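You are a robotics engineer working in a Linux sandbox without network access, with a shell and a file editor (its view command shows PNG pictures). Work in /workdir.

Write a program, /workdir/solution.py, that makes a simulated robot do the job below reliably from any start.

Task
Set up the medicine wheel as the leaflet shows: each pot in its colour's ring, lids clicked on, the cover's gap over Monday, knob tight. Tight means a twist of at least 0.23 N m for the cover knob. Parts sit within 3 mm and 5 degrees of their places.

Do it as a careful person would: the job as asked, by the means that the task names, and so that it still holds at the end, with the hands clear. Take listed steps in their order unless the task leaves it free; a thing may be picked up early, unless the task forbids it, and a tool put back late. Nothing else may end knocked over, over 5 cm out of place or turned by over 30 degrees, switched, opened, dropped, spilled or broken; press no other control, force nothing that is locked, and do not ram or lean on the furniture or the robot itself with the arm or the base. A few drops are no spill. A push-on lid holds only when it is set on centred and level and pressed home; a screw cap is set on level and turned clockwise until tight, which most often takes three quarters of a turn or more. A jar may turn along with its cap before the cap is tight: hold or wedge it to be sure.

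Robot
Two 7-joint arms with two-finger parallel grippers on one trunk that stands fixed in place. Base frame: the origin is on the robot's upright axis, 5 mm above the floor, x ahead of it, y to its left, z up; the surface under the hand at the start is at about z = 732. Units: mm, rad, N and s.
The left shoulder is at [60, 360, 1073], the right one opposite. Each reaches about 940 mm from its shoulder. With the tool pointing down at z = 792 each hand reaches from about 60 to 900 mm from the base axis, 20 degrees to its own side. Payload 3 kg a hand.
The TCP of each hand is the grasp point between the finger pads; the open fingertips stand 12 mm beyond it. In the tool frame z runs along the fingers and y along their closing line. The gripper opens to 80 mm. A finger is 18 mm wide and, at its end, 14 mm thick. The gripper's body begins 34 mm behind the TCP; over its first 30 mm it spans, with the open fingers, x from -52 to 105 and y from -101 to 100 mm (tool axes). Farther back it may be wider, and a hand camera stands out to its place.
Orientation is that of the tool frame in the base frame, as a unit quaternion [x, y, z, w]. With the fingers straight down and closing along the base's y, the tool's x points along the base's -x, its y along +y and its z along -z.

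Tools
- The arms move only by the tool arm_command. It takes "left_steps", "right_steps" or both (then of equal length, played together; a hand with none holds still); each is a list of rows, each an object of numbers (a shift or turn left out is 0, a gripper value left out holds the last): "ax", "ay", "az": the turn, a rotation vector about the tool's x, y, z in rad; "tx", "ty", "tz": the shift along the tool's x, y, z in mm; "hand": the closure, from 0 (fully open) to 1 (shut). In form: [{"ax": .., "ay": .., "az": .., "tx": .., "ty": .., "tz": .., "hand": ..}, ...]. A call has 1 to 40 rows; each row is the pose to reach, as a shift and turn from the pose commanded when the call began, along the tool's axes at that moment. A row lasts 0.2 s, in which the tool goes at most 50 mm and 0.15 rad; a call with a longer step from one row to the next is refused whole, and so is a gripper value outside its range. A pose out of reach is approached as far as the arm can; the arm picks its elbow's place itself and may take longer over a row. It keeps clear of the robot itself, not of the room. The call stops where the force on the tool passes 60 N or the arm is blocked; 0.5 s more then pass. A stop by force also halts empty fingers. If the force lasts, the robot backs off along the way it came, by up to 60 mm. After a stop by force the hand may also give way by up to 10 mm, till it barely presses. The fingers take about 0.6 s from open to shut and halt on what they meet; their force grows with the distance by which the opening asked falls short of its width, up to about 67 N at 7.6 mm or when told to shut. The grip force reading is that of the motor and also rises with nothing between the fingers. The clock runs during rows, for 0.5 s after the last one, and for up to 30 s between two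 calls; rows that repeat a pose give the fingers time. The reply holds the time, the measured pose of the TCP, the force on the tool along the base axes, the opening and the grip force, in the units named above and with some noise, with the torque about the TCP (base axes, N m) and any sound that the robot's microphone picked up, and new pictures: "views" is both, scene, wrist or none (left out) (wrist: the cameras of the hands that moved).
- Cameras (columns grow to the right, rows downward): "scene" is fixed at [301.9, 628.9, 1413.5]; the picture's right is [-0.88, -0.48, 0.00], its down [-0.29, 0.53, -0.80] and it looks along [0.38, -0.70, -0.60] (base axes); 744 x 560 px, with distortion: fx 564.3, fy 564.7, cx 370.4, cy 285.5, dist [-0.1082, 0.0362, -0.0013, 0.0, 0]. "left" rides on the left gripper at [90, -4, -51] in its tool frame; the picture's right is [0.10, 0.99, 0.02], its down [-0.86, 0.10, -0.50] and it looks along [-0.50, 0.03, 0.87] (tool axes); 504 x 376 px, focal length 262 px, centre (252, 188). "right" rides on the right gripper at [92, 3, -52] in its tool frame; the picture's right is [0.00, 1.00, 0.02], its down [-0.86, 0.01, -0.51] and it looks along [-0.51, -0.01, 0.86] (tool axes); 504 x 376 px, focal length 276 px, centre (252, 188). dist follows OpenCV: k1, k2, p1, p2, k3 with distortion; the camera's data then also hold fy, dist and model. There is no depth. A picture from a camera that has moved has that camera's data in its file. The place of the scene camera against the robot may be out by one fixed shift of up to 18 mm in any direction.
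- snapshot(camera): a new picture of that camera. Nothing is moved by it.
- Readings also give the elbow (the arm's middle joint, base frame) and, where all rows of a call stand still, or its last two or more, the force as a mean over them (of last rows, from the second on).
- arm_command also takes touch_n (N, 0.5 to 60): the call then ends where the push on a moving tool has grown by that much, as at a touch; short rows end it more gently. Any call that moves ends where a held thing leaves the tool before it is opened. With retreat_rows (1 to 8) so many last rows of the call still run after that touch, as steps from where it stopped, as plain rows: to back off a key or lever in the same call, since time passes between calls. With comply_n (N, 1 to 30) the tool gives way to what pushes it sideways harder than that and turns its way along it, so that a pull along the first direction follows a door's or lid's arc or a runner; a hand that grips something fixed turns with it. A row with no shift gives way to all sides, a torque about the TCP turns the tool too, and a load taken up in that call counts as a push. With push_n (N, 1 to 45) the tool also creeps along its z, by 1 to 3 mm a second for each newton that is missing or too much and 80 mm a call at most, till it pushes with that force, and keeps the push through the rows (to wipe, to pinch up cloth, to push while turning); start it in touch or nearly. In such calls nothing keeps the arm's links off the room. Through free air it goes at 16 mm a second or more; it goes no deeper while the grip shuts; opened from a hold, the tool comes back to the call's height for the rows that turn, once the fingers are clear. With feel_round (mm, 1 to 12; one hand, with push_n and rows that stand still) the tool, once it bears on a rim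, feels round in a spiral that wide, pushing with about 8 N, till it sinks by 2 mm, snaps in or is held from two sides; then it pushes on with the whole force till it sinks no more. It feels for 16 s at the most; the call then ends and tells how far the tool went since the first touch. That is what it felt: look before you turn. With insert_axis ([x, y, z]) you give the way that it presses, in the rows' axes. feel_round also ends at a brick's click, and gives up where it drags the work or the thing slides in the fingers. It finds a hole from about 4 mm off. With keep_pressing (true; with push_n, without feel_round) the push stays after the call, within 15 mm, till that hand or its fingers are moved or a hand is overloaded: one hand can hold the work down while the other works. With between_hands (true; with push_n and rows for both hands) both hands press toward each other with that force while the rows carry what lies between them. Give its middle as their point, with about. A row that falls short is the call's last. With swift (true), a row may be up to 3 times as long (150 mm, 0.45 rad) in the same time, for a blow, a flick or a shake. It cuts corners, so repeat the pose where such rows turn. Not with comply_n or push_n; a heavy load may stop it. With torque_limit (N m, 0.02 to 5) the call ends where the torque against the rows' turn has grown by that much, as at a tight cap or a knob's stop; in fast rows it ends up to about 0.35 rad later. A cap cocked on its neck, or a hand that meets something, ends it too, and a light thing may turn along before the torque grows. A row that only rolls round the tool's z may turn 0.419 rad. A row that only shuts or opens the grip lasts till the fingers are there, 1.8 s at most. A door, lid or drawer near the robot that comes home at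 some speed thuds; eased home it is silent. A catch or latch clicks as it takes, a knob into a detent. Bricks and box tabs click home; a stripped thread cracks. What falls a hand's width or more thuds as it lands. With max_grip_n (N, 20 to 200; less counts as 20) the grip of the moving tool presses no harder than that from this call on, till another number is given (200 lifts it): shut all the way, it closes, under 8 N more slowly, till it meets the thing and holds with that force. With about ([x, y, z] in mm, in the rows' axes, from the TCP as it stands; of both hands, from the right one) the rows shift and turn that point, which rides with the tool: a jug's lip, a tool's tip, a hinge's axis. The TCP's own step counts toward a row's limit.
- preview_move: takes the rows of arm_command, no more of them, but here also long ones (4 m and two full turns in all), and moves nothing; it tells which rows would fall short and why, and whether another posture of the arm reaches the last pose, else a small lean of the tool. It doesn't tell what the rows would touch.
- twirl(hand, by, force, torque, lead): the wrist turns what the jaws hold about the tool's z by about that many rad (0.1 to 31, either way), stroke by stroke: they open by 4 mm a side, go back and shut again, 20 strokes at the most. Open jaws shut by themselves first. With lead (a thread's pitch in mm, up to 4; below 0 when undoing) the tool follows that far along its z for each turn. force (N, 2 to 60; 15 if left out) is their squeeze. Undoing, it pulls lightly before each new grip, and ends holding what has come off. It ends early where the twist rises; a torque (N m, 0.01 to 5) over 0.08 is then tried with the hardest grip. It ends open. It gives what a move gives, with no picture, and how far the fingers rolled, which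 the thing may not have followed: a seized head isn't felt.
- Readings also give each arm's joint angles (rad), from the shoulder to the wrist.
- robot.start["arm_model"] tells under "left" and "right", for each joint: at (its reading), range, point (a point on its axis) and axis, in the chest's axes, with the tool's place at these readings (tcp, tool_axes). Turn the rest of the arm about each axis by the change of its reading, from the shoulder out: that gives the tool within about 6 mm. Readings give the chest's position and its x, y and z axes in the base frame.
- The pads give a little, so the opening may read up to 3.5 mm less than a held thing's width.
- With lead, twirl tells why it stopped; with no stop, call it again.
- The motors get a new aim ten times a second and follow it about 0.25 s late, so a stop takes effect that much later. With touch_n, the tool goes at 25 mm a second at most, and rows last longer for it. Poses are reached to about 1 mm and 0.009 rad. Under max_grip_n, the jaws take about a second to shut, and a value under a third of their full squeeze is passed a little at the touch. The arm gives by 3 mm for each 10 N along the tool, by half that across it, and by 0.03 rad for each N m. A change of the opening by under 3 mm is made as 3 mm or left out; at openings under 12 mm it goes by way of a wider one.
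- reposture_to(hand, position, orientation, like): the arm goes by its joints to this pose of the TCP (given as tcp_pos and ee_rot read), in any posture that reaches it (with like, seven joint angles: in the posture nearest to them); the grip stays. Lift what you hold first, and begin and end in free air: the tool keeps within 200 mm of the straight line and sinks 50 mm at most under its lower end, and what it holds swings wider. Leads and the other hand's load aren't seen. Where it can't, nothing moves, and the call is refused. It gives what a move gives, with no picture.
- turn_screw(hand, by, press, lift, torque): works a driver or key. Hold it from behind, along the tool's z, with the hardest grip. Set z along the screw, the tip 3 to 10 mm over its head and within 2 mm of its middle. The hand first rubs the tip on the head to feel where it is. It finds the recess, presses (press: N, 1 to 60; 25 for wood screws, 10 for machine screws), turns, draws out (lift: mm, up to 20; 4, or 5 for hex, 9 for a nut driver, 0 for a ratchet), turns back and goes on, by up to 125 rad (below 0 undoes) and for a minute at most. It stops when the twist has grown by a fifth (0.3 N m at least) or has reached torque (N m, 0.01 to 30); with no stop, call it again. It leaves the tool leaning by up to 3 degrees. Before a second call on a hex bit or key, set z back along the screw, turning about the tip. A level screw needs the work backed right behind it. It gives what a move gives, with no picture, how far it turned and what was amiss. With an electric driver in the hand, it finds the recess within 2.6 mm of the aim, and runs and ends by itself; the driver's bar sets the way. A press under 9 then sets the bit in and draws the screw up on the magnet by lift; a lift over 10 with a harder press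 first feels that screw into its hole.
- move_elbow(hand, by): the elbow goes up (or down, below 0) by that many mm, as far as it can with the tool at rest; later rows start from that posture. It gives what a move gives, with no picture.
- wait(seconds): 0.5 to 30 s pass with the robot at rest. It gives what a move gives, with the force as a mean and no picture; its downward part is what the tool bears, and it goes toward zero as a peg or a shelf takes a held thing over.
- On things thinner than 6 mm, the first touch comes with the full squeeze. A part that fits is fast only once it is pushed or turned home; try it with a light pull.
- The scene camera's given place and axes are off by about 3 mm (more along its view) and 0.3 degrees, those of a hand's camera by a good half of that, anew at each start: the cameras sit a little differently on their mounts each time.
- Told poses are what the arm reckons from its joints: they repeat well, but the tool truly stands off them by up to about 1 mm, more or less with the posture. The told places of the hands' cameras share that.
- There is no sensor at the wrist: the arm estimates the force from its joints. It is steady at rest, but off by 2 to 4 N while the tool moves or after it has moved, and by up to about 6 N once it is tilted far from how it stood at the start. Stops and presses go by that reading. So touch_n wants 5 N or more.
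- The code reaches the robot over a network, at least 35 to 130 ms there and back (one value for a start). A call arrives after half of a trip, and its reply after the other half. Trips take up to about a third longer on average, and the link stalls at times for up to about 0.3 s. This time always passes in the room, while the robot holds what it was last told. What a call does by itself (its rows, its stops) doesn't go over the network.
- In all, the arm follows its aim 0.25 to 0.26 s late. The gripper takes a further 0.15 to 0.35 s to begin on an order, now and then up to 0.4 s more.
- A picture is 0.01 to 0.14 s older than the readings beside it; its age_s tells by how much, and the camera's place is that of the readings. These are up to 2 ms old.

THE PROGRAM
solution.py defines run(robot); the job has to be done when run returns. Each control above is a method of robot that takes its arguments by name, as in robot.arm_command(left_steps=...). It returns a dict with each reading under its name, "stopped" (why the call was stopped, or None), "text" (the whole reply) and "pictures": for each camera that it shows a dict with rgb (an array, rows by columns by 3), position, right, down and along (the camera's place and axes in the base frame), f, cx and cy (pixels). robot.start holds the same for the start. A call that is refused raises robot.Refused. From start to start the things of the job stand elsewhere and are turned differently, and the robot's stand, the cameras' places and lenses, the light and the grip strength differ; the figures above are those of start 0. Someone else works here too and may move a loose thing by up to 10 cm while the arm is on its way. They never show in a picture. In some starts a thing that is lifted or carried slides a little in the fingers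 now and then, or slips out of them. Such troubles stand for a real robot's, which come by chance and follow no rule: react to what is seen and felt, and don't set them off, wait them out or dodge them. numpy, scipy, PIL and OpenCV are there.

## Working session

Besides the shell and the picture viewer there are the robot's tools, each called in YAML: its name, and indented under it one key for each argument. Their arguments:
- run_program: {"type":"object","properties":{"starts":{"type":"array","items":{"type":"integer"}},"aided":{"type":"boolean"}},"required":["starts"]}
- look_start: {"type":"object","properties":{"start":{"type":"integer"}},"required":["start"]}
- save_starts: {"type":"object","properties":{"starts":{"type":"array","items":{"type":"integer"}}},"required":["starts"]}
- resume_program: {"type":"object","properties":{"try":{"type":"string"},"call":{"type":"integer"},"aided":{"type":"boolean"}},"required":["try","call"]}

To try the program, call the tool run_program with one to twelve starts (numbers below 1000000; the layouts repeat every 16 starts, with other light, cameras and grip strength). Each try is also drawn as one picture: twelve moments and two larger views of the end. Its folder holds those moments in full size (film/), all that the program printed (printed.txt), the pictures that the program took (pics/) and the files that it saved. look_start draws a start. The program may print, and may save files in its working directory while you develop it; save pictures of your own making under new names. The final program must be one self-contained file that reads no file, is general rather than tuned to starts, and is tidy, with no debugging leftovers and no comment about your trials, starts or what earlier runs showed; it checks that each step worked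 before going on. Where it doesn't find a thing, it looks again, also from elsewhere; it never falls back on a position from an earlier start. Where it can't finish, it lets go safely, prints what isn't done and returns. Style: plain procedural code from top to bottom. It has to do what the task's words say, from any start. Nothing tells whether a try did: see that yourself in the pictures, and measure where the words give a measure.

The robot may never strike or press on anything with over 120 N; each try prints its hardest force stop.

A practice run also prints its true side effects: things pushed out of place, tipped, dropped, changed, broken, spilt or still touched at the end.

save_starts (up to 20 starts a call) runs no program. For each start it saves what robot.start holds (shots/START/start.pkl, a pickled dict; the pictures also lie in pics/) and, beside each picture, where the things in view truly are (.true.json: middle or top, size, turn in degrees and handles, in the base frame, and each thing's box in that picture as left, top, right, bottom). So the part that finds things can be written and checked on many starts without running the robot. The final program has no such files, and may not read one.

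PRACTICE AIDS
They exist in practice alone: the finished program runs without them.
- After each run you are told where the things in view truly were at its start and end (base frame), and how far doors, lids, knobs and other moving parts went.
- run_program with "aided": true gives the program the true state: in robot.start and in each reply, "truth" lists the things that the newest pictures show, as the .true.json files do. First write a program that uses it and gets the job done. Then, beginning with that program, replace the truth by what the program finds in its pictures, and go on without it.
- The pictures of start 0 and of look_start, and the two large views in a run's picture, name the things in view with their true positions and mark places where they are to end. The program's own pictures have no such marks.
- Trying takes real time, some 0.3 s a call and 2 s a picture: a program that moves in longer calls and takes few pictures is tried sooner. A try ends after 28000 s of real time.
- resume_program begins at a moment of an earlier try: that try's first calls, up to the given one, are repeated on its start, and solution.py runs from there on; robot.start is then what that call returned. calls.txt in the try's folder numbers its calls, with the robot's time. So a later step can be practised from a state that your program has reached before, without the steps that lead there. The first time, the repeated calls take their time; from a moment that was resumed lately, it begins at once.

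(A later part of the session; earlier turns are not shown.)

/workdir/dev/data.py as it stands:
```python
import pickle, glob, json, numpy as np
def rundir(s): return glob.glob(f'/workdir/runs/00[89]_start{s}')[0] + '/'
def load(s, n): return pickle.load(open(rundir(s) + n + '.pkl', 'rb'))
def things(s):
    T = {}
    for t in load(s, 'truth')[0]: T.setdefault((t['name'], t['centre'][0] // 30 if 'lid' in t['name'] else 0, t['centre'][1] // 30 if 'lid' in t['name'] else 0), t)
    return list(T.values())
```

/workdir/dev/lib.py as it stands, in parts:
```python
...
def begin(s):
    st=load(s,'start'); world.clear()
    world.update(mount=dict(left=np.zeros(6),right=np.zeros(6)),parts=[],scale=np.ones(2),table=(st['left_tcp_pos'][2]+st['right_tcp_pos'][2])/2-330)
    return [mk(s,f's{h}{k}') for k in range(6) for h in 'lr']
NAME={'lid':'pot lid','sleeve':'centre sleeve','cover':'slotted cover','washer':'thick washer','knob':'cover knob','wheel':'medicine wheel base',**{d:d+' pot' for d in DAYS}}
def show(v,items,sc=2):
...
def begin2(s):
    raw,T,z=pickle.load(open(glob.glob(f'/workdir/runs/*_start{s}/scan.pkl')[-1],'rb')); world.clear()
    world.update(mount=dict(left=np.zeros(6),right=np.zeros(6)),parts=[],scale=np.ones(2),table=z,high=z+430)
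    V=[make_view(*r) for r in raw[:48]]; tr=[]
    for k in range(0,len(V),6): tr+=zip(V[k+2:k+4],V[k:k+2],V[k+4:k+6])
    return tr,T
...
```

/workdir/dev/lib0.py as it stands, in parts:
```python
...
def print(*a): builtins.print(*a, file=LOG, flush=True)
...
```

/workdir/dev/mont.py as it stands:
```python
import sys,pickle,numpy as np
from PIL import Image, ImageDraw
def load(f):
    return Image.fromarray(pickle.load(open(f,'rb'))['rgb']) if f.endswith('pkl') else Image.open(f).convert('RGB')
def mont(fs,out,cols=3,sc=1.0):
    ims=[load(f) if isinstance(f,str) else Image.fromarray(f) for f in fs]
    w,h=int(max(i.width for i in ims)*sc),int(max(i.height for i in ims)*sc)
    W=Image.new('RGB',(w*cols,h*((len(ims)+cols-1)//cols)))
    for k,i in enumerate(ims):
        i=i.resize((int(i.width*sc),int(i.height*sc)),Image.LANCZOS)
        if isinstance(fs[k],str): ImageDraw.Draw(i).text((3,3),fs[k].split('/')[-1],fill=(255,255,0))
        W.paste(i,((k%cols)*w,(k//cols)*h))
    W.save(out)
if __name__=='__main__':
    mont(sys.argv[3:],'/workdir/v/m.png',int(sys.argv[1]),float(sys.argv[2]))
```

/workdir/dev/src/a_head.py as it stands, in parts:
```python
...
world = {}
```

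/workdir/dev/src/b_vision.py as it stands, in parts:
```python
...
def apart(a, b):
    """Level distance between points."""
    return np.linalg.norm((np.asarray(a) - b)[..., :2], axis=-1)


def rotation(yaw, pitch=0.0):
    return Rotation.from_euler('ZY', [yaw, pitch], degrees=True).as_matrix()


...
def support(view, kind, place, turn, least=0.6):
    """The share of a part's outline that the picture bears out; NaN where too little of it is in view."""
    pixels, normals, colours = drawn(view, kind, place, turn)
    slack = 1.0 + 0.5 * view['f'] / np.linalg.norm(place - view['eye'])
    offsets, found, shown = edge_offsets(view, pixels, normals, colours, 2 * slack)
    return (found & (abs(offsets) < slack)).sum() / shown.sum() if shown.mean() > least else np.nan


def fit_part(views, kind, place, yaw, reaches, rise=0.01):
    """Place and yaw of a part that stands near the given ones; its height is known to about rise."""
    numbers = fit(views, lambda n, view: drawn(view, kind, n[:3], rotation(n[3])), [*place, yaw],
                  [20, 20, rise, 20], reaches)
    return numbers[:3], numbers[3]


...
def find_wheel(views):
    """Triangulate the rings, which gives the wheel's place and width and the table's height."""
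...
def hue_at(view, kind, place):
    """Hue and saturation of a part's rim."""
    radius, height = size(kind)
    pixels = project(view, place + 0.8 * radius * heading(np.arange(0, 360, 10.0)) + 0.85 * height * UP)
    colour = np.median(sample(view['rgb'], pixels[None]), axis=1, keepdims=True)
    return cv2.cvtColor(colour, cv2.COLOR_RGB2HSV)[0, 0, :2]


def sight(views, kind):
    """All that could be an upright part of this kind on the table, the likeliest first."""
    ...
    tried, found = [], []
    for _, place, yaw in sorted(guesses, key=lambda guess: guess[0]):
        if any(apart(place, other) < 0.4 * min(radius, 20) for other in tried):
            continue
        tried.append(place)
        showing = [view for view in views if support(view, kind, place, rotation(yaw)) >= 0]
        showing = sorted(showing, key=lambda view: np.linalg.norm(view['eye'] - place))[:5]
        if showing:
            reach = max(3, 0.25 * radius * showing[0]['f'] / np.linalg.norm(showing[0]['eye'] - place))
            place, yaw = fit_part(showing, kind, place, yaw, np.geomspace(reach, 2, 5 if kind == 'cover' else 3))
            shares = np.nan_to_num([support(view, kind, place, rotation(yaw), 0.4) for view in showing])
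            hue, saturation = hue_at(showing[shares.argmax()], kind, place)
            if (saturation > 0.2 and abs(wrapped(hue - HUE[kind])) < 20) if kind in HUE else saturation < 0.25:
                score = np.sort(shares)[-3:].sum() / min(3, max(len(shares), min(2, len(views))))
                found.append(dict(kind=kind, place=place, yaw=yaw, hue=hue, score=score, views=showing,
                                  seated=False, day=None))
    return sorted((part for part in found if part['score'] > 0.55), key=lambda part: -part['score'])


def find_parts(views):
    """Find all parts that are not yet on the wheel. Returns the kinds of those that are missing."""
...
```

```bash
    if cost > RISKY or not travel(hand, at_height(pose, pose[2] + 18)):
        return None
    z = lower(hand, pose[2] - 24)
    move(hand, at_height(pose, pose[2] + 18))
    world[hand]['opening'] = 80.0
    return z - tip_drop(pose[4]) if pose[2] - 19 < z < pose[2] + 16 else None


def view_wheel(hand, twist=0, height=135):
    """Look at the wheel from above, or from as near to that as the arm can be, with the hand at this twist."""
    out = world['wheel'] - shoulder(hand)
    yaw = bearing(out) + SIDE[hand] * twist
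    for nearer, higher in itertools.product(range(0, 300, 15), range(0, 240, 40)):
        tips = world['wheel'] - 15 * heading(yaw) - nearer * heading(bearing(out)) + (height + higher - 12) * UP
        poses, costs = stances(hand, tips, 0, 80, np.array([yaw]))
        if costs[0] < 3:
            break
    travel(hand, poses[0])
    return look(hand)


def calibrate(hand, views):
    """Fit the wheel and the camera's seat on its bracket to views from several sides."""
    numbers = fit(views, lambda n, view: drawn(view, 'wheel', n[:3], rotation(n[3]), n[5:], n[4]),
                  [*world['wheel'][:2], world['table'], world['monday'], world['scale'][0], *world['mount'][hand]],
                  [10, 10, 0.001, 10, 0.1, 0.5, 0.5, 2, 0.06, 0.06, 0.06], (14, 10, 7, 4, 3, 2, 1.5))
    before = world['mount'][hand], world['scale'][0]
    world['mount'][hand], world['scale'][0] = numbers[5:], numbers[4]
    shares = [support(view, 'wheel', numbers[:3], rotation(numbers[3]), 0.1) for view in views]
    trace('calibrate', hand, numbers, np.array(shares))
    if all(share > 0.62 for share in shares):
        world.update(wheel=numbers[:3], monday=numbers[3])
        return True
    world['mount'][hand], world['scale'][0] = before
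    return False


def measure_up(hand, with_post):
    """Touch the table, and the post for the kit's height, and calibrate the hand's camera on the wheel."""
    engage(hand)
    for attempt in range(4):
        if 'table' not in world[hand]:
            z = feel_height(hand, free_spot(15 + 10 * attempt, np.array([600, 120 * SIDE[hand], 0])))
            if z is None:
                continue
            world['table'] = world[hand]['table'] = z
        views = [view_wheel(hand, twist, height) for twist, height in ((75, 135), (-170, 135), (-85, 135), (0, 230), (0, 135))]
        if not calibrate(hand, views):
            world['wheel'], world['monday'] = search_wheel(view_wheel(hand, 0, 300))
            continue
        top = feel_height(hand, seat_place(None, SHAPE['post'][1])) if with_post else None
        if top is not None:
            world['scale'][1] = (top - world['table']) / SHAPE['post'][1]
        if not with_post or top is not None and calibrate(hand, views):
            return
    raise RuntimeError(f'the {hand} hand could not measure the wheel')


def locate_wheel(hand):
    """Bring the wheel's place up to date, from higher up where need be. Returns the view that showed it."""
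    view = look(hand)
    for twist, height in ((0, 260), (-90, 320), (60, 360), (0, 400)):
        if track_wheel(view):
            return view
        view = view_wheel(hand, twist, height)
    raise RuntimeError('the wheel is not to be seen any more')


# ---------------------------------------------------------------- taking and putting

def label(part):
    return part['kind'] + ' pot' * (part['kind'] in DAYS)


def holding(hand):
    part = world[hand]['load']
    return part is not None and abs(reading(hand, 'finger_gap') + 1 - grip_width(part['kind'])) < 4


def find_again(hand, part):
    """Look for a part round where it was last known to be, and then all over the table."""
    world[hand]['opening'] = 80.0
    for height, back in ((200, 40), (300, 90)):
        tips = part['place'] + height * UP - back * heading(bearing(part['place'] - shoulder(hand)))
        pose, cost = best_stance(hand, tips, 80)
        if cost < RISKY and travel(hand, pose) and track_part(look(hand), part):
            return
    park(hand)
    search_table()


def fit_hold(view, part, hold):
    """How a part lies in the fingers: its foot in the tool's frame and the hand's tilt that makes it upright."""
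    def pose_of(numbers):
        return view['tcp'] + view['tool'] @ numbers[:3], view['tool'] @ rotation(0, numbers[3] - 180) @ rotation(part['spin'])

    hold = fit([view], lambda n, _: drawn(view, part['kind'], *pose_of(n)), hold, [3, 0.5, 3, 4], (12, 8, 5, 3, 2, 2))
    return hold, support(view, part['kind'], *pose_of(hold), 0.1)


def take(hand, part, pose):
    """Grip a loose part in this stance and lift it. Returns whether the hand holds it."""
    kind, arm, planned = part['kind'], world[hand], part['place']
    top = size('hub' if kind == 'cover' else kind)[1]
    arm['opening'] = grip_width(kind) + 8
    for z in (cruising_height(hand), world['table'] + top + tip_drop(pose[4]) + 14):
        if z == cruising_height(hand):
            travel(hand, at_height(pose, z))
        else:
            move(hand, at_height(pose, z + 30), at_height(pose, z))
        if not track_part(look(hand), part):
            find_again(hand, part)
            return False
        if apart(part['place'], planned) > 5:
            return False
        pose = np.array([*part['place'][:2], *pose[2:]])
    move(hand, at_height(pose, z - 8))
    floor, tips = world['table'] + tip_drop(pose[4]), TIPS[kind] * world['scale'][1]
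    z = lower(hand, floor - 9) if tips < 3 else lower(hand, floor + tips, 4.0)
    if z > floor + max(tips, 1) + 2.5:
        return False
    if tips < 3:
        floor = z
        move(hand, at_height(pose, floor + tips), contact=True)
    grip(hand, 0)
    tcp, tool = measured(hand)
    hold = np.append((np.append(part['place'][:2], floor - tip_drop(pose[4])) - tcp) @ tool * [1, 0, 1], pose[4])
    part.update(hold=hold, spin=part['yaw'] - bearing(tool[:, 1]) + 90)
    arm['load'] = part
    part['seen'], share = fit_hold(look(hand), part, hold)
    trace('hold', kind, hold, part['seen'], share, floor - tip_drop(pose[4]) - world['table'], reading(hand, 'finger_gap') - grip_width(kind))
    if holding(hand):
        move(hand, at_height(pose, pose[2] + 10), at_height(pose, cruising_height(hand)), step=30)
    return still_held(hand)


def still_held(hand):
    """Whether the load is in the fingers. If it is not, open them and find where it lies."""
    arm = world[hand]
    if holding(hand):
        return True
    part, arm['load'] = arm['load'], None
    trace('LOST', part['kind'])
    part['place'] = np.append(arm['pose'][:2], world['table'])
    grip(hand, grip_width(part['kind']) + 8)
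    find_again(hand, part)
    return False


def release(hand):
    """Open the fingers just enough and draw them up."""
    arm = world[hand]
    part, arm['load'] = arm['load'], None
    grip(hand, grip_width(part['kind']) + 5)
    move(hand, at_height(arm['pose'], arm['pose'][2] + 12), at_height(arm['pose'], cruising_height(hand) + 20), step=25)


def over(foot, part, yaw):
    """The pose at this yaw that has the held part upright with its foot at this point."""
    return np.array([*(foot - rotation(yaw, 180 - part['hold'][3]) @ part['hold'][:3]), yaw, part['hold'][3]])


def set_down(hand, spot):
    """Stand the held part on a bare spot of the table."""
    part = world[hand]['load']
    tips = spot + TIPS[part['kind']] * UP
    pose = over(spot, part, best_stance(hand, tips, grip_width(part['kind']) + 8, [part['hold'][3]])[0][3])
    travel(hand, at_height(pose, pose[2] + 15))
    if still_held(hand):
        lower(hand, pose[2] - 8)
        part.update(place=spot, yaw=pose[3] + part['spin'])
        release(hand)


def line_up(hand, part, day, yaw):
    """Bring the held part just over its seat, by sight. Returns whether it is there."""
    kind = part['kind']
    for attempt in range(3):
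        aimed = seat_place(day, SEAT[kind][0] + 8)
        travel(hand, at_height(over(aimed, part, yaw), cruising_height(hand)))
        if not holding(hand):
            return False
        view = look(hand)
        seen, share = fit_hold(view, part, part['seen'])
        trace('slip', kind, seen - part['seen'], share)
        if kind != 'cover' and not track_wheel(view):
            return False
        if apart(aimed, seat_place(day, 0)) < 5:
            pose = over(seat_place(day, SEAT[kind][0] + 8), part, yaw)
            move(hand, at_height(pose, pose[2] + 5), pose, step=20)
            if kind != 'cover' and not track_wheel(look(hand)):
                return False
            if apart(aimed, seat_place(day, 0)) < 5:
                move(hand, over(seat_place(day, SEAT[kind][0] + 3), part, yaw))
                return holding(hand)
        pose, cost = best_stance(hand, seat_place(day, SEAT[kind][1] + TIPS[kind]), grip_width(kind) + 5, [part['hold'][3]])
        yaw = pose[3]
        if cost > RISKY:
            break
    return False


def insert(hand, part, day):
    """Lower the lined-up part into its seat, feeling round where it bears on a rim. Returns whether it is in."""
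    kind, arm = part['kind'], world[hand]
    home = over(seat_place(day, SEAT[kind][1]), part, arm['pose'][3])[2]
    if kind == 'sleeve':
        home = max(home, seat_place(None, SHAPE['post'][1])[2] - 31)
    depth = home if kind == 'sleeve' else home - 8
    z = lower(hand, depth, 3.0 if kind in ('sleeve', 'cover') else 2.0)
    trace('insert', kind, z - home, reading(hand, 'wrist_force'))
    if z > home + 2.5 and holding(hand):
        command(**{f'{hand}_steps': rows(hand, [arm['pose']] * 3)}, push_n=8, feel_round=4,
                insert_axis=list(-tool_axes(arm['pose'])[2]))
        follow_reading(hand, 1)
        z = lower(hand, depth) if arm['pose'][2] > home + 2.5 else arm['pose'][2]
        trace('FELT', kind, z - home)
    return z < home + 2.5 and holding(hand)


def sits_right(hand, part, day):
    """Look whether the part that was let go sits in its place."""
    kind, view = part['kind'], locate_wheel(hand)
    seat = seat_place(day, SEAT[kind][1])
    place, part['yaw'] = fit_part([view], kind, seat, part['yaw'], (6, 4, 2, 1.5))
    share = support(view, kind, place, rotation(part['yaw']), 0.3)
    trace('sits', kind, place - seat, share, wrapped(part['yaw'] - world['monday']))
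    return share > 0.35 and apart(place, seat) < 3


def press_lid(hand, day):
    """Press a lid with the shut fingertips, harder and harder, till it clicks."""
    for _ in range(3):
        if 'snap' in world['heard'] or 'click' in world['heard']:
            return True
        pose, _ = best_stance(hand, seat_place(day, SEAT['lid'][1] + SHAPE['lid'][1]), 0)
        lean = np.radians(pose[4])
        pose[:3] -= heading(pose[3]) * (12 * np.sin(lean) - 8 * np.sign(lean) * np.cos(lean))
        world[hand]['opening'] = 0.0
        travel(hand, at_height(pose, pose[2] + 10))
        z = touched = lower(hand, pose[2] - 10, 3.0)
        idle = reading(hand, 'wrist_force')
        while not world['heard'] and z > touched - 45 and (spare := 56 - np.linalg.norm(reading(hand, 'wrist_force'))) > 2:
            z -= np.clip(spare / 6, 1, 8)
            if move(hand, at_height(pose, z), step=4.1, contact=True):
                break
        trace('press', day, touched - pose[2], reading(hand, 'tcp_pos') - pose[:3], touched - z, idle, reading(hand, 'wrist_force'), world['heard'], pose[4])
        move(hand, at_height(pose, touched + 4), step=8, contact=True)
        move(hand, at_height(pose, cruising_height(hand) + 20))
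        if not world['heard']:
            locate_wheel(hand)
    return bool(world['heard'])


def free_sweep(hand, kind, height):
    """The widest range of yaws, least and greatest, through which the upright hand can turn a part on the post."""
    poses, costs = stances(hand, seat_place(None, height), 0, grip_width(kind) + 10)
    order = np.argsort(poses[:, 3])
    runs, count = ndimage.label(costs[order] < 5)
    if not count:
        return 0.0, 0.0
    yaws = poses[order, 3][runs == 1 + np.bincount(runs)[1:].argmax()]
    return yaws[0], yaws[-1]


def turning_hand(kind, height):
    """Engage the hand that can best turn a part on the post. Returns it and its range of yaws."""
    sweeps = {hand: free_sweep(hand, kind, height) for hand in SIDE}
    hand = max(SIDE, key=lambda hand: np.ptp(sweeps[hand]) * (1.3 if hand == world['busy'] else 1))
    if np.ptp(sweeps[hand]) < 30:
        raise RuntimeError(f'no hand has room to turn the {kind}')
    engage(hand)
    return hand, *sweeps[hand]


def align_cover(cover):
    """Turn the cover on the post till its gap lies over Monday."""
    for _ in range(6):
        error = wrapped(world['monday'] - cover['yaw'])
        if abs(error) < 1.5:
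            return
        hand, least, most = turning_hand('cover', SEAT['cover'][1] + TIPS['cover'])
        error = np.clip(error, least - most, most - least)
        yaw = np.clip(world[hand]['pose'][3], least - min(error, 0), most - max(error, 0))
        world[hand]['opening'] = grip_width('cover') + 10
        travel(hand, np.array([*world['wheel'][:2], cruising_height(hand) + 20, yaw, 0]))
        locate_wheel(hand)
        pose = np.array([*(seat_place(None, SEAT['cover'][1] + TIPS['cover']) + tip_drop(0) * UP), yaw, 0])
        travel(hand, at_height(pose, pose[2] + 20))
        lower(hand, pose[2], 4.0)
        grip(hand, 0)
        world[hand]['load'] = cover
        move(hand, pose + [0, 0, 0, error, 0], turn=5, contact=True, torque_limit=0.5)
        release(hand)
        cover['yaw'] += error
        sits_right(hand, cover, None)
    raise RuntimeError("the cover's gap would not stay over Monday")


def tighten(knob):
    """Screw the knob down stroke by stroke, pressing on it, till it resists."""
    hand, least, most = turning_hand('knob', SEAT['washer'][1] + SHAPE['washer'][1] + TIPS['knob'])
    arm = world[hand]
    arm['opening'] = grip_width('knob') + 10
    travel(hand, np.array([*world['wheel'][:2], cruising_height(hand) + 20, most, 0]))
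    locate_wheel(hand)
    rise = (TIPS['knob'] * world['scale'][1] + tip_drop(0)) * UP
    pose = np.array([*(seat_place(None, SEAT['knob'][1]) + rise), most, 0])
    bottom = (seat_place(None, SEAT['washer'][1] + SHAPE['washer'][1]) + rise)[2]
    travel(hand, at_height(pose, pose[2] + 22))
    lower(hand, pose[2], 4.0)
    turned = 0
    while turned < 14 * 360:
        grip(hand, 0, 60)
        pressed = pose - [0, 0, 5, 0, 0]
        move(hand, pressed, contact=True)
        idle = reading(hand, 'ft_torque')[2]
        stopped = move(hand, pressed - [0, 0, (most - least) / 290, most - least, 0], contact=True, torque_limit=0.5)
        turned += most - arm['pose'][3]
        pose[2] = reading(hand, 'tcp_pos')[2]
        trace('stroke', turned, pose[2] - bottom, idle, reading(hand, 'ft_torque'), reading(hand, 'wrist_force'), stopped)
        move(hand, at_height(arm['pose'], pose[2]), contact=True)
        if stopped and pose[2] < bottom + 2:
            arm['load'] = knob
            release(hand)
            locate_wheel(hand)
            return
        grip(hand, grip_width('knob') + 10)
        move(hand, pose, turn=20)
        place, _ = fit_part([look(hand)], 'knob', pose[:3] - rise, 0, (8, 5, 3, 2))
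        trace('knob at', place - pose[:3])
        track_wheel(look(hand))
    raise RuntimeError('the knob does not get tight')


def fit_parts(kinds):
    """Put all parts of these kinds on the wheel."""
    setbacks = 0
    while loose := [part for part in world['parts'] if part['kind'] in kinds and not part['seated']]:
        plan = plan_next(loose)
        part, hand, day = plan['part'], plan['hand'], plan.get('day')
        trace('PLAN', label(part), day, hand, plan['take'], plan['put'], plan['cost'], 'spot' in plan)
        if setbacks > 8:
            raise RuntimeError(f'the {label(part)} could not be fitted')
        engage(hand)
        if not take(hand, part, plan['take']):
            setbacks += 1
            continue
        if 'spot' in plan:
            part['relayed'] = True
            set_down(hand, plan['spot'])
            continue
        yaw = plan['put'][3]
        if part['kind'] == 'cover' and abs(error := wrapped(world['monday'] - part['spin'] - yaw)) < 4:
            yaw += error
        world['heard'] = ''
        if not (line_up(hand, part, day, yaw) and insert(hand, part, day)):
            setbacks += 1
            if still_held(hand):
                set_down(hand, free_spot(size(part['kind'])[0], part['place']))
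            view_wheel(hand, 0, 200)
            locate_wheel(hand)
            continue
        part.update(seated=True, day=day, yaw=world[hand]['pose'][3] + part['spin'])
        release(hand)
        if not sits_right(hand, part, day):
            trace('NOT SITTING')
        if part['kind'] == 'lid' and not press_lid(hand, day):
            raise RuntimeError(f'the lid of the {day} pot does not click')
        if part['kind'] == 'cover':
            align_cover(part)
        if part['kind'] == 'knob':
            tighten(part)


def run(robot):
    start_up(robot)
    try:
        survey()
        nearer, farther = sorted(SIDE, key=lambda hand: apart(shoulder(hand), world['wheel']))
        measure_up(nearer, True)
        measure_up(farther, False)
        for part in world['parts']:
            part['place'], part['yaw'] = fit_part(part['views'], part['kind'], np.append(part['place'][:2], world['table']),
                                                  part['yaw'], (4, 3, 2))
        for kinds in (DAYS, ['lid'], ['sleeve'], ['cover'], ['washer'], ['knob']):
            fit_parts(kinds)
    except (RuntimeError, robot.Refused) as trouble:
        print('Not finished:', trouble)
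    for hand in SIDE:
        park(hand)
E
cat > src/z_debug.py <<'E'


import pickle as _pk, time as _tm, os as _os
np.set_printoptions(precision=2, suppress=True, linewidth=250)
_LOG = open('log.txt', 'w')
_N = [0, 0]
def trace(*a):
    print(f"[{world['reply']['time_s']:.0f}s c{_N[0]} v{_N[1]}]", *[round(float(x), 2) if isinstance(x, (float, np.floating)) or (isinstance(x, np.ndarray) and x.ndim == 0) else x for x in a], file=_LOG, flush=True)
def _state():
    w = {k: v for k, v in world.items() if k not in ('robot', 'reply', 'parts', 'obstacles', 'left', 'right')}
    w['parts'] = [{k: v for k, v in p.items() if k not in ('views', 'view')} for p in world['parts']]
    for h in SIDE:
        w[h] = dict(world[h], load=next((q for p, q in zip(world['parts'], w['parts']) if p is world[h]['load']), None))
    return w
_CALLS = open('replies.txt', 'w')
class _Spy:
    def __init__(s, r): s.r = r; s.start = r.start; s.Refused = r.Refused
    def arm_command(s, **k):
        r = s.r.arm_command(**k); _N[0] += 1
        h = 'left' if 'left_steps' in k else 'right'
        extra = [l[:200] for l in r['text'].split('\n') if not l.startswith(('left_', 'right_', 'chest', 'time_s', 'truth', 'left joints', 'right joints'))]
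        print(_N[0], r['time_s'], h, len(k[h + '_steps']), {a: b for a, b in k.items() if 'steps' not in a}, r[h + '_tcp_pos'], 'F', r[h + '_wrist_force'], 'T', r[h + '_ft_torque'], 'gap', r[h + '_finger_gap'], 'q', r[h + '_joint angles'], extra, file=_CALLS, flush=True)
        if r['stopped'] and 'as much as was asked' not in r['stopped']: trace('STOP', r['stopped'][:150])
        if any(l.startswith('heard') and 'snap' not in l for l in extra): trace('SOUND', extra)
        return r
    def snapshot(s, camera):
        r = s.r.snapshot(camera=camera); _N[0] += 1; _N[1] += 1
        _pk.dump(((r['pictures'][camera], camera, *measured(camera), reading(camera, 'finger_gap')), _state(), r.get('truth')), open(f'v{_N[1]}.pkl', 'wb'))
        return r
_run = run
def run(robot):
    t0 = _tm.process_time()
    try:
        _run(_Spy(robot))
    finally:
        _pk.dump(world.get('obstacles'), open('obstacles.pkl', 'wb'))
        trace('END cpu', _tm.process_time() - t0)
E
cat > build.sh <<'E'
#!/bin/bash
# build.sh      -> debug build;  build.sh final -> without trace lines
cd /workdir/dev/src
if [ "$1" = final ]; then cat [a-y]_*.py | grep -v '^ *trace(' > /workdir/solution.py; else cat [a-z]_*.py > /workdir/solution.py; fi
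python3 -m py_compile /workdir/solution.py && wc -l /workdir/solution.py
E
chmod +x build.sh; sed -i "s/^RISKY = 20.0/RISKY = 20.0\nSTATIONS = [(450, -145, 0), (580, -260, 0), (610, -30, 0), (580, 200, 0), (450, 85, 0), (320, 200, -8), (310, -30, -8),\n            (320, -260, -8)]/" src/a_head.py
echo "def trace(*a): pass" >> lib.py
cat > p1.py <<'E'
from lib import *
np.set_printoptions(precision=0,suppress=True,linewidth=200)
for s in map(int,sys.argv[1:]):
    tr,T=begin2(s); t0=time.time(); V=[t[0] for t in tr]
    P=np.vstack([solid_points(*t) for t in tr]); t1=time.time()
    find_wheel(V); t2=time.time(); miss=find_parts(V); t3=time.time(); map_obstacles(P)
    world['area'] = cv2.convexHull(np.float32([part['place'][:2] for part in world['parts']]))
    world['scale'][1]=things(s-16)[0]['size'][2]/90.6; world['busy']=None
    for h in SIDE: world[h]=dict(pose=np.zeros(5),opening=80.,load=None)
    for p in world['parts']: del p['views']
    pickle.dump(dict(world),open(f'/tmp/W{s}.pkl','wb'))
    print(s,miss,len(world['obstacles']),'min score',round(min(p['score'] for p in world['parts']),2),np.diff([t0,t1,t2,t3]),end=' ')
    o=''
    for kinds in (DAYS, ['lid'], ['sleeve'], ['cover'], ['washer'], ['knob']):
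        while loose := [part for part in world['parts'] if part['kind'] in kinds and not part['seated']]:
            try: pl=plan_next(loose)
            except RuntimeError as e: o+=str(e); break
            p=pl['part']; world['busy']=pl['hand']
            o+=f" {p['kind'][:2]}{pl['hand'][0].upper()}{pl['cost']:.0f}"+(f"t{pl['take'][4]:.0f}" if pl['take'][4] else '')
            if 'spot' in pl: p.update(place=pl['spot'],relayed=True); o+='RELAY'
            else: p.update(seated=True,day=pl['day'])
    print(o,[np.ptp(free_sweep(h,'knob',81)) for h in SIDE],round(time.time()-t3))
E
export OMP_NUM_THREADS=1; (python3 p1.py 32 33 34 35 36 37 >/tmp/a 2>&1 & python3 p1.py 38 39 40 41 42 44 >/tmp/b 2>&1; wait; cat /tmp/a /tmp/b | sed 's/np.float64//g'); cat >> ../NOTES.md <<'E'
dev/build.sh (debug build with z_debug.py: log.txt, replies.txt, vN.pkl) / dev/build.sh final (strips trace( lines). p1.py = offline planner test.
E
```

```text
32 [] 828 min score 0.86 [12.  1.  7.]  yeR10t24 reR1 piR1 blR2 puL2 orL3t8 grR7t24 liR2 liR2 liR1 liR2 liR2 liR4t16 liL18t-24 slL1 coR2 waR1 knR2t-8 [(276.0), (272.0)] 12
33 [] 753 min score 0.77 [12.  1. 10.]  yeR2 piR1 reR1 blR1 grR5 puL6t-8 orL11t24 liL3 liL3 liL3 liL5t8 liR5t-8 liR3 liL7t-24 slL1 coR2 waR0 knR0 [(272.0), (276.0)] 17
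34 [] 593 min score 0.79 [12.  1. 12.]  piR2 blR1 puR6t24 grR1 orL2 yeL3t8 reL7t24 liL2 liL2 liL3 liR2 liR2 liR2 liR2 slR1 coR2 waR1 knR0 [(0.0), (276.0)] 13
35 [] 828 min score 0.67 [13.  1. 10.]  puR2 orR1 blR3t8 yeR2 grL3 reL1 piL3 liL2 liR2 liR2 liR3 liR2 liL4 liR5t8 slL1 coR2 waR1 knL1 [(276.0), (272.0)] 19
36 [] 924 min score 0.8 [12.  1.  9.]  grL1 yeL1 blL1 reL1 orL2 piL1 puL2 liL1 liL2 liL1 liL2 liL4t8 liR4t8 liR3t-8 slL1 coR3t8 waR1 knR2t-8 [(276.0), (276.0)] 20
37 [] 647 min score 0.76 [10.  1.  7.]  blL8t16 puL4t8 piL1 yeL1 reL3t8 orL7t16 grL8t24 liL9t-16 liL5t16 liL2 liL2 liR3 liR2 liL3 slL1 coR5t16 waR3t8 knR2t8 [(272.0), (0.0)] 9
38 [] 698 min score 0.82 [12.  1. 10.]  blL2 yeL1 grL3 reL1 orL2 puL1 piL2 liL2 liL3 liR3 liR3 liR2 liR2 liR11t16 slR1 coR5t16 waR1 knL3t8 [(276.0), (276.0)] 16
39 [] 768 min score 0.79 [11.  1.  9.]  piL2 blL1 puL2 yeL1 reR2 grR5t8 orR6t16 liR2 liR3 liR2 liR2 liR2 liR4t8 liL6t16 slL1 coR9t-24 waR1 knR1 [(272.0), (272.0)] 14
40 [] 652 min score 0.82 [11.  1.  7.]  orL2 yeL1 puL1 blL1 grL8t24 piL1 reL3 liL2 liL2 liR2 liR3 liR2 liR2 liL5t8 slL1 coR8t-24 waR0 knR0 [(272.0), (276.0)] 14
41 [] 822 min score 0.8 [11.  1. 10.]  grL2 yeL1 reL1 orL6t-16 blL2 piL4t-8 puR2 liR2 liR2 liR2 liR2 liR2 liR2 liL3 slL1 coR2 waR2 knL1 [(272.0), (272.0)] 18
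42 [] 981 min score 0.86 [11.  1. 14.]  grL2 piL1 reL1 puL1 blL3 yeL1 orL3 liL2 liL2 liL2 liL2 liR3 liR2 liL4 slL1 coR2 waR1 knR0 [(272.0), (272.0)] 19
44 ['purple'] 979 min score 0.78 [11.  1.  6.]  reL2 orL1 grL1 yeL2 piL2 blL15t8 liL1 liL2 liL1 liL2 liL2 liR7t8 liR7t16 slL1 coR4t8 waR10t24 knR0 [(271.99999999999994), (272.0)] 18
```

```bash
cd /workdir/dev && cat > t8.py <<'E'
from lib import *
from mont import mont
tr,T=begin2(44); V=[t[0] for t in tr]; find_wheel(V)
p=np.array([383,285,world['table']]); ims=[]
for v in V:
    s=support(v,'purple',p,np.eye(3))
    if s>=0: print(v['eye'],s,hue_at(v,'purple',p)); ims.append(show(v,[('purple',p,np.eye(3))],1))
mont(ims,'/workdir/v/m.png',3)
E
python3 t8.py
```

```text
[ 243.5  535.  1154.8] 0.8809523809523809 [266.86496     0.5759799]
[ 243.8  -45.7 1156. ] 0.23809523809523808 [266.16122     0.4481221]
[ 234.7  263.7 1154. ] 0.6666666666666666 [265.12433     0.5098772]
[ 243.8   -5.8 1154.3] 0.2857142857142857 [265.3491       0.55996853]
```

View /workdir/v/m.png

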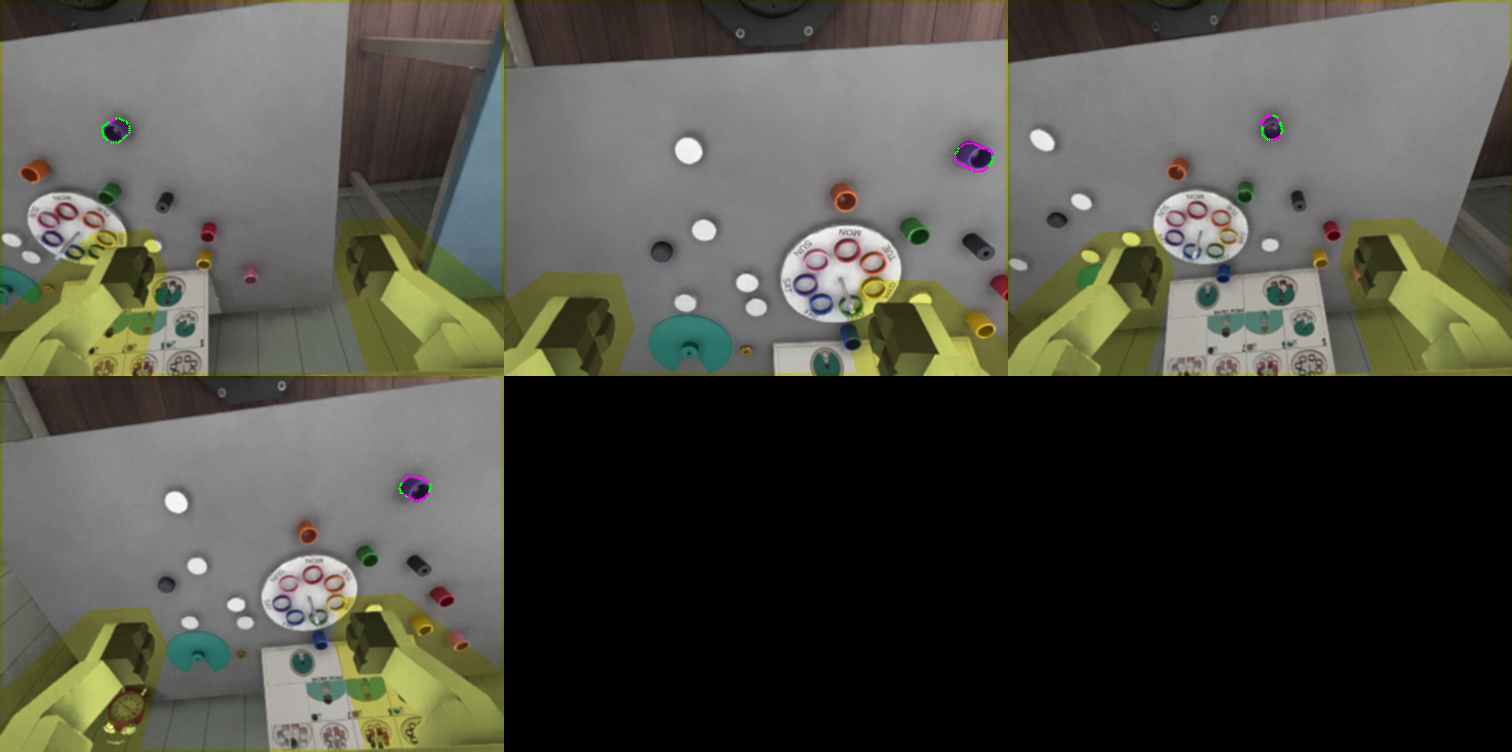

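```bash
cd /workdir/dev && cat > ed.py <<'E'
def edit(f, *pairs):
    f='/workdir/dev/src/'+f; s=open(f).read()
    for a,b in zip(pairs[::2],pairs[1::2]):
        assert s.count(a)==1,(s.count(a),a)
        s=s.replace(a,b)
    open(f,'w').write(s)
def redef(f, name, text):
    import re
    f='/workdir/dev/src/'+f; s=open(f).read()
    a=s.index(f'def {name}('); m=re.search(r'\n\n\n(?=\S)|\n*\Z',s[a:]); b=a+m.start()
    open(f,'w').write(s[:a]+text.strip('\n')+s[b:] if text else s[:a]+s[a+m.end():])
E
python3 - <<'E'
from ed import *
edit('b_vision.py','''            place, yaw = fit_part(showing, kind, place, yaw, np.geomspace(reach, 2, 5 if kind == 'cover' else 3))
            shares = np.nan_to_num([support(view, kind, place, rotation(yaw), 0.4) for view in showing])
            hue, saturation = hue_at(showing[shares.argmax()], kind, place)
''','''            place, yaw = fit_part(showing, kind, place, yaw, np.geomspace(reach, 3, 4 if kind == 'cover' else 2))
            places = [fit_part([view], kind, place, yaw, (3, 2))[0] for view in showing]
            shares = np.nan_to_num([support(view, kind, own, rotation(yaw), 0.4) * (apart(own, place) < 7)
                                    for view, own in zip(showing, places)])
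            hue, saturation = hue_at(showing[shares.argmax()], kind, places[shares.argmax()])
''',"reach = max(3, 0.25","reach = max(4, 0.25","[:5]\n","[:4]\n","part['score'] > 0.55","part['score'] > 0.62")
E
cat > t9.py <<'E'
from lib import *
for s in map(int,sys.argv[1:]):
    V=[t[0] for t in begin2(s)[0]] if s>31 else begin(s); T=things(s%16+16); find_wheel(V); t0=time.time()
    miss=find_parts(V); t1=time.time()-t0; P=world['parts']
    bad=[t['name'] for t in T if t['name'] in NAME.values() and 'base' not in t['name'] and not any(NAME[p['kind']]==t['name'] and apart(p['place'],t['centre'])<12 for p in P)]
    fp=[(f['kind'],round(float(f['score']),2)) for k in ('lid','knob','sleeve','washer','yellow') for f in sight(V,k) if not any(p['kind']==k and apart(p['place'],f['place'])<15 for p in P)]
    print(s,miss,bad,[(p['kind'],round(float(p['score']),2)) for p in sorted(P,key=lambda p:p['score'])[:2]],fp,round(t1))
E
export OMP_NUM_THREADS=1; (python3 t9.py 32 33 34 35 36 37 23 27 >/tmp/a 2>&1 & python3 t9.py 38 39 40 41 42 44 24 29 >/tmp/b 2>&1; wait; cat /tmp/a /tmp/b); ./build.sh
```

```text
32 [] [] [('purple', 0.87), ('green', 0.88)] [] 7
33 [] [] [('yellow', 0.86), ('pink', 0.9)] [('knob', 0.64)] 10
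34 [] [] [('purple', 0.85), ('blue', 0.87)] [] 11
35 [] [] [('washer', 0.84), ('blue', 0.9)] [('lid', 0.67), ('lid', 0.66)] 9
36 [] [] [('pink', 0.88), ('green', 0.89)] [] 7
37 [] [] [('green', 0.84), ('orange', 0.87)] [] 8
23 [] [] [('purple', 0.75), ('green', 0.83)] [('knob', 0.66)] 6
27 [] [] [('purple', 0.88), ('red', 0.88)] [] 4
38 [] [] [('purple', 0.83), ('green', 0.88)] [] 11
39 [] [] [('purple', 0.76), ('blue', 0.8)] [] 9
40 [] [] [('pink', 0.79), ('red', 0.84)] [] 7
41 [] [] [('purple', 0.84), ('yellow', 0.86)] [] 9
42 [] [] [('purple', 0.89), ('green', 0.91)] [] 12
44 [] [] [('blue', 0.86), ('purple', 0.89)] [] 7
24 [] [] [('washer', 0.84), ('blue', 0.87)] [('lid', 0.68)] 4
29 [] [] [('washer', 0.86), ('purple', 0.88)] [] 5
1233 /workdir/solution.py
```

run_program:
  starts: [57,58,52]
  aided: true

```text
start 57: the program ran to its end; ended at 987 s after 753 calls; force stops 0; side effects: none; picture: runs/011_start57/film.png
truly, at the start (base frame, mm): medicine wheel base middle [571.0, 0.0, 731.0], turned -1.0 degrees; red pot middle [503.0, 232.0, 707.0], turned -125.0 degrees; orange pot middle [590.0, 390.0, 707.0], turned 117.0 degrees; yellow pot middle [459.0, 270.0, 707.0], turned 162.0 degrees; green pot middle [694.0, 164.0, 707.0], turned 117.0 degrees; blue pot middle [582.0, 149.0, 707.0], turned 158.0 degrees; purple pot middle [727.0, -42.0, 707.0], turned 154.0 degrees; pink pot middle [634.0, 432.0, 707.0], turned 45.0 degrees; centre sleeve middle [578.0, 265.0, 710.0], turned -6.0 degrees; slotted cover middle [794.0, -230.0, 699.0], turned -48.0 degrees; thick washer middle [698.0, 7.0, 695.0], turned 38.0 degrees; pot lid middle [736.0, 375.0, 697.0], turned -6.0 degrees; pot lid middle [407.0, -85.0, 697.0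], turned 129.0 degrees; pot lid middle [609.0, -195.0, 697.0], turned -94.0 degrees; pot lid middle [556.0, -139.0, 697.0], turned -21.0 degrees; pot lid middle [536.0, -381.0, 697.0], turned 5.0 degrees
truly, at the end (base frame, mm): medicine wheel base middle [578.0, -1.0, 731.0], turned -6.0 degrees; red pot middle [571.0, -59.0, 718.0], turned -133.0 degrees; orange pot middle [528.0, -33.0, 718.0], turned 50.0 degrees; yellow pot middle [522.0, 17.0, 718.0], turned 162.0 degrees; green pot middle [557.0, 54.0, 718.0], turned 119.0 degrees; blue pot middle [608.0, 49.0, 718.0], turned 155.0 degrees; purple pot middle [636.0, 6.0, 718.0], turned 151.0 degrees; pink pot middle [620.0, -42.0, 718.0], turned 62.0 degrees; centre sleeve middle [578.0, -1.0, 721.0], turned -9.0 degrees; slotted cover middle [578.0, 3.0, 747.0], turned -6.0 degrees; thick washer middle [735.0, 1.0, 695.0], turned -21.0 degrees; pot lid middle [557.0, 54.0, 732.0], turned -6.0 degrees; pot lid middle [522.0, 17.0, 732.0], turned 130.0 degrees; pot lid middle [571.0, -59.0, 732.0], turned -93.0 degrees; pot lid middle [608.0, 49.0, 732.0], turned -20.0 degrees; pot lid middle [528.0, -33.0, 732.0], turned 5.0 degrees
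Not finished: the washer could not be fitted

start 58: the program ran to its end; ended at 1055 s after 730 calls; force stops 0; side effects: none; picture: runs/011_start58/film.png
truly, at the start (base frame, mm): medicine wheel base middle [618.0, -34.0, 688.0], turned -120.0 degrees; red pot middle [668.0, 224.0, 660.0], turned -31.0 degrees; orange pot middle [548.0, 325.0, 660.0], turned -45.0 degrees; yellow pot middle [449.0, 263.0, 660.0], turned 26.0 degrees; green pot middle [602.0, 156.0, 660.0], turned -65.0 degrees; blue pot middle [725.0, 155.0, 660.0], turned -145.0 degrees; purple pot middle [707.0, 326.0, 660.0], turned -35.0 degrees; pink pot middle [351.0, 55.0, 660.0], turned -123.0 degrees; centre sleeve middle [778.0, 231.0, 663.0], turned 122.0 degrees; slotted cover middle [706.0, -299.0, 652.0], turned -87.0 degrees; thick washer middle [429.0, -429.0, 647.0], turned 25.0 degrees; pot lid middle [475.0, -260.0, 649.0], turned 159.0 degrees; pot lid middle [562.0, -213.0, 649.0], turned -35.0 degrees; pot lid middle [327.0, -202.0, 649.0], turned -117.0 degrees; pot lid middle [557.0, 252.0, 649.0], turned 76.0 degrees; pot lid middle [743.0, 82.0, 649.0], turned 40.0 degrees
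truly, at the end (base frame, mm): medicine wheel base middle [523.0, 14.0, 688.0], turned -119.0 degrees; orange pot middle [512.0, 73.0, 673.0], turned 0.0 degrees; yellow pot middle [562.0, 58.0, 673.0], turned 23.0 degrees; green pot middle [582.0, 12.0, 673.0], turned -33.0 degrees; blue pot middle [557.0, -33.0, 673.0], turned 173.0 degrees; purple pot middle [506.0, -42.0, 673.0], turned -36.0 degrees; pink pot middle [468.0, -8.0, 673.0], turned -123.0 degrees; centre sleeve middle [523.0, 14.0, 677.0], turned 122.0 degrees; slotted cover middle [526.0, 13.0, 706.0], turned -118.0 degrees; thick washer middle [435.0, -420.0, 647.0], turned 27.0 degrees; pot lid middle [562.0, 58.0, 689.0], turned 158.0 degrees; pot lid middle [506.0, -42.0, 689.0], turned -36.0 degrees; pot lid middle [471.0, 43.0, 689.0], turned -123.0 degrees; pot lid middle [557.0, -33.0, 689.0], turned 79.0 degrees; pot lid middle [468.0, -8.0, 689.0], turned 9.0 degrees; pot lid middle [582.0, 12.0, 689.0], turned 90.0 degrees
Not finished: the washer could not be fitted

start 52: the program ran to its end; ended at 673 s after 517 calls; force stops 0; side effects: none; picture: runs/011_start52/film.png
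truly, at the start (base frame, mm): medicine wheel base middle [440.0, -24.0, 829.0], turned -172.0 degrees; red pot middle [721.0, 105.0, 798.0], turned -40.0 degrees; orange pot middle [720.0, 219.0, 798.0], turned 26.0 degrees; yellow pot middle [529.0, 316.0, 798.0], turned 38.0 degrees; green pot middle [623.0, 35.0, 798.0], turned 62.0 degrees; blue pot middle [502.0, 182.0, 798.0], turned -24.0 degrees; purple pot middle [676.0, 260.0, 798.0], turned -157.0 degrees; pink pot middle [746.0, 278.0, 798.0], turned 36.0 degrees; centre sleeve middle [716.0, 410.0, 802.0], turned 109.0 degrees; slotted cover middle [862.0, -356.0, 789.0], turned 126.0 degrees; thick washer middle [700.0, -330.0, 784.0], turned -75.0 degrees; pot lid middle [798.0, 42.0, 786.0], turned -27.0 degrees; pot lid middle [532.0, -348.0, 786.0], turned 94.0 degrees; pot lid middle [724.0, -59.0, 786.0], turned 30.0 degrees; pot lid middle [638.0, 219.0, 786.0], turned -72.0 degrees; pot lid middle [660.0, -374.0, 786.0], turned -83.0 degrees
truly, at the end (base frame, mm): medicine wheel base middle [440.0, -24.0, 829.0], turned -172.0 degrees; red pot middle [431.0, 38.0, 813.0], turned -42.0 degrees; orange pot middle [483.0, 21.0, 813.0], turned 33.0 degrees; green pot middle [475.0, -75.0, 813.0], turned 59.0 degrees; blue pot middle [421.0, -84.0, 813.0], turned -9.0 degrees; pink pot middle [386.0, 7.0, 813.0], turned 34.0 degrees; centre sleeve middle [440.0, -24.0, 816.0], turned 111.0 degrees; slotted cover middle [441.0, -28.0, 848.0], turned -171.0 degrees; thick washer middle [657.0, -335.0, 792.0], turned 38.0 degrees; pot lid middle [386.0, 7.0, 829.0], turned -141.0 degrees; pot lid middle [421.0, -84.0, 829.0], turned 148.0 degrees; pot lid middle [431.0, 38.0, 829.0], turned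 32.0 degrees; pot lid middle [475.0, -75.0, 829.0], turned -66.0 degrees; pot lid middle [483.0, 21.0, 829.0], turned -56.0 degrees; cover knob middle [359.0, -407.0, 789.0], turned 68.0 degrees; laundry detergent middle [492.0, -541.0, 927.0], turned -116.0 degrees
Not finished: not found standing on the table: washer
```

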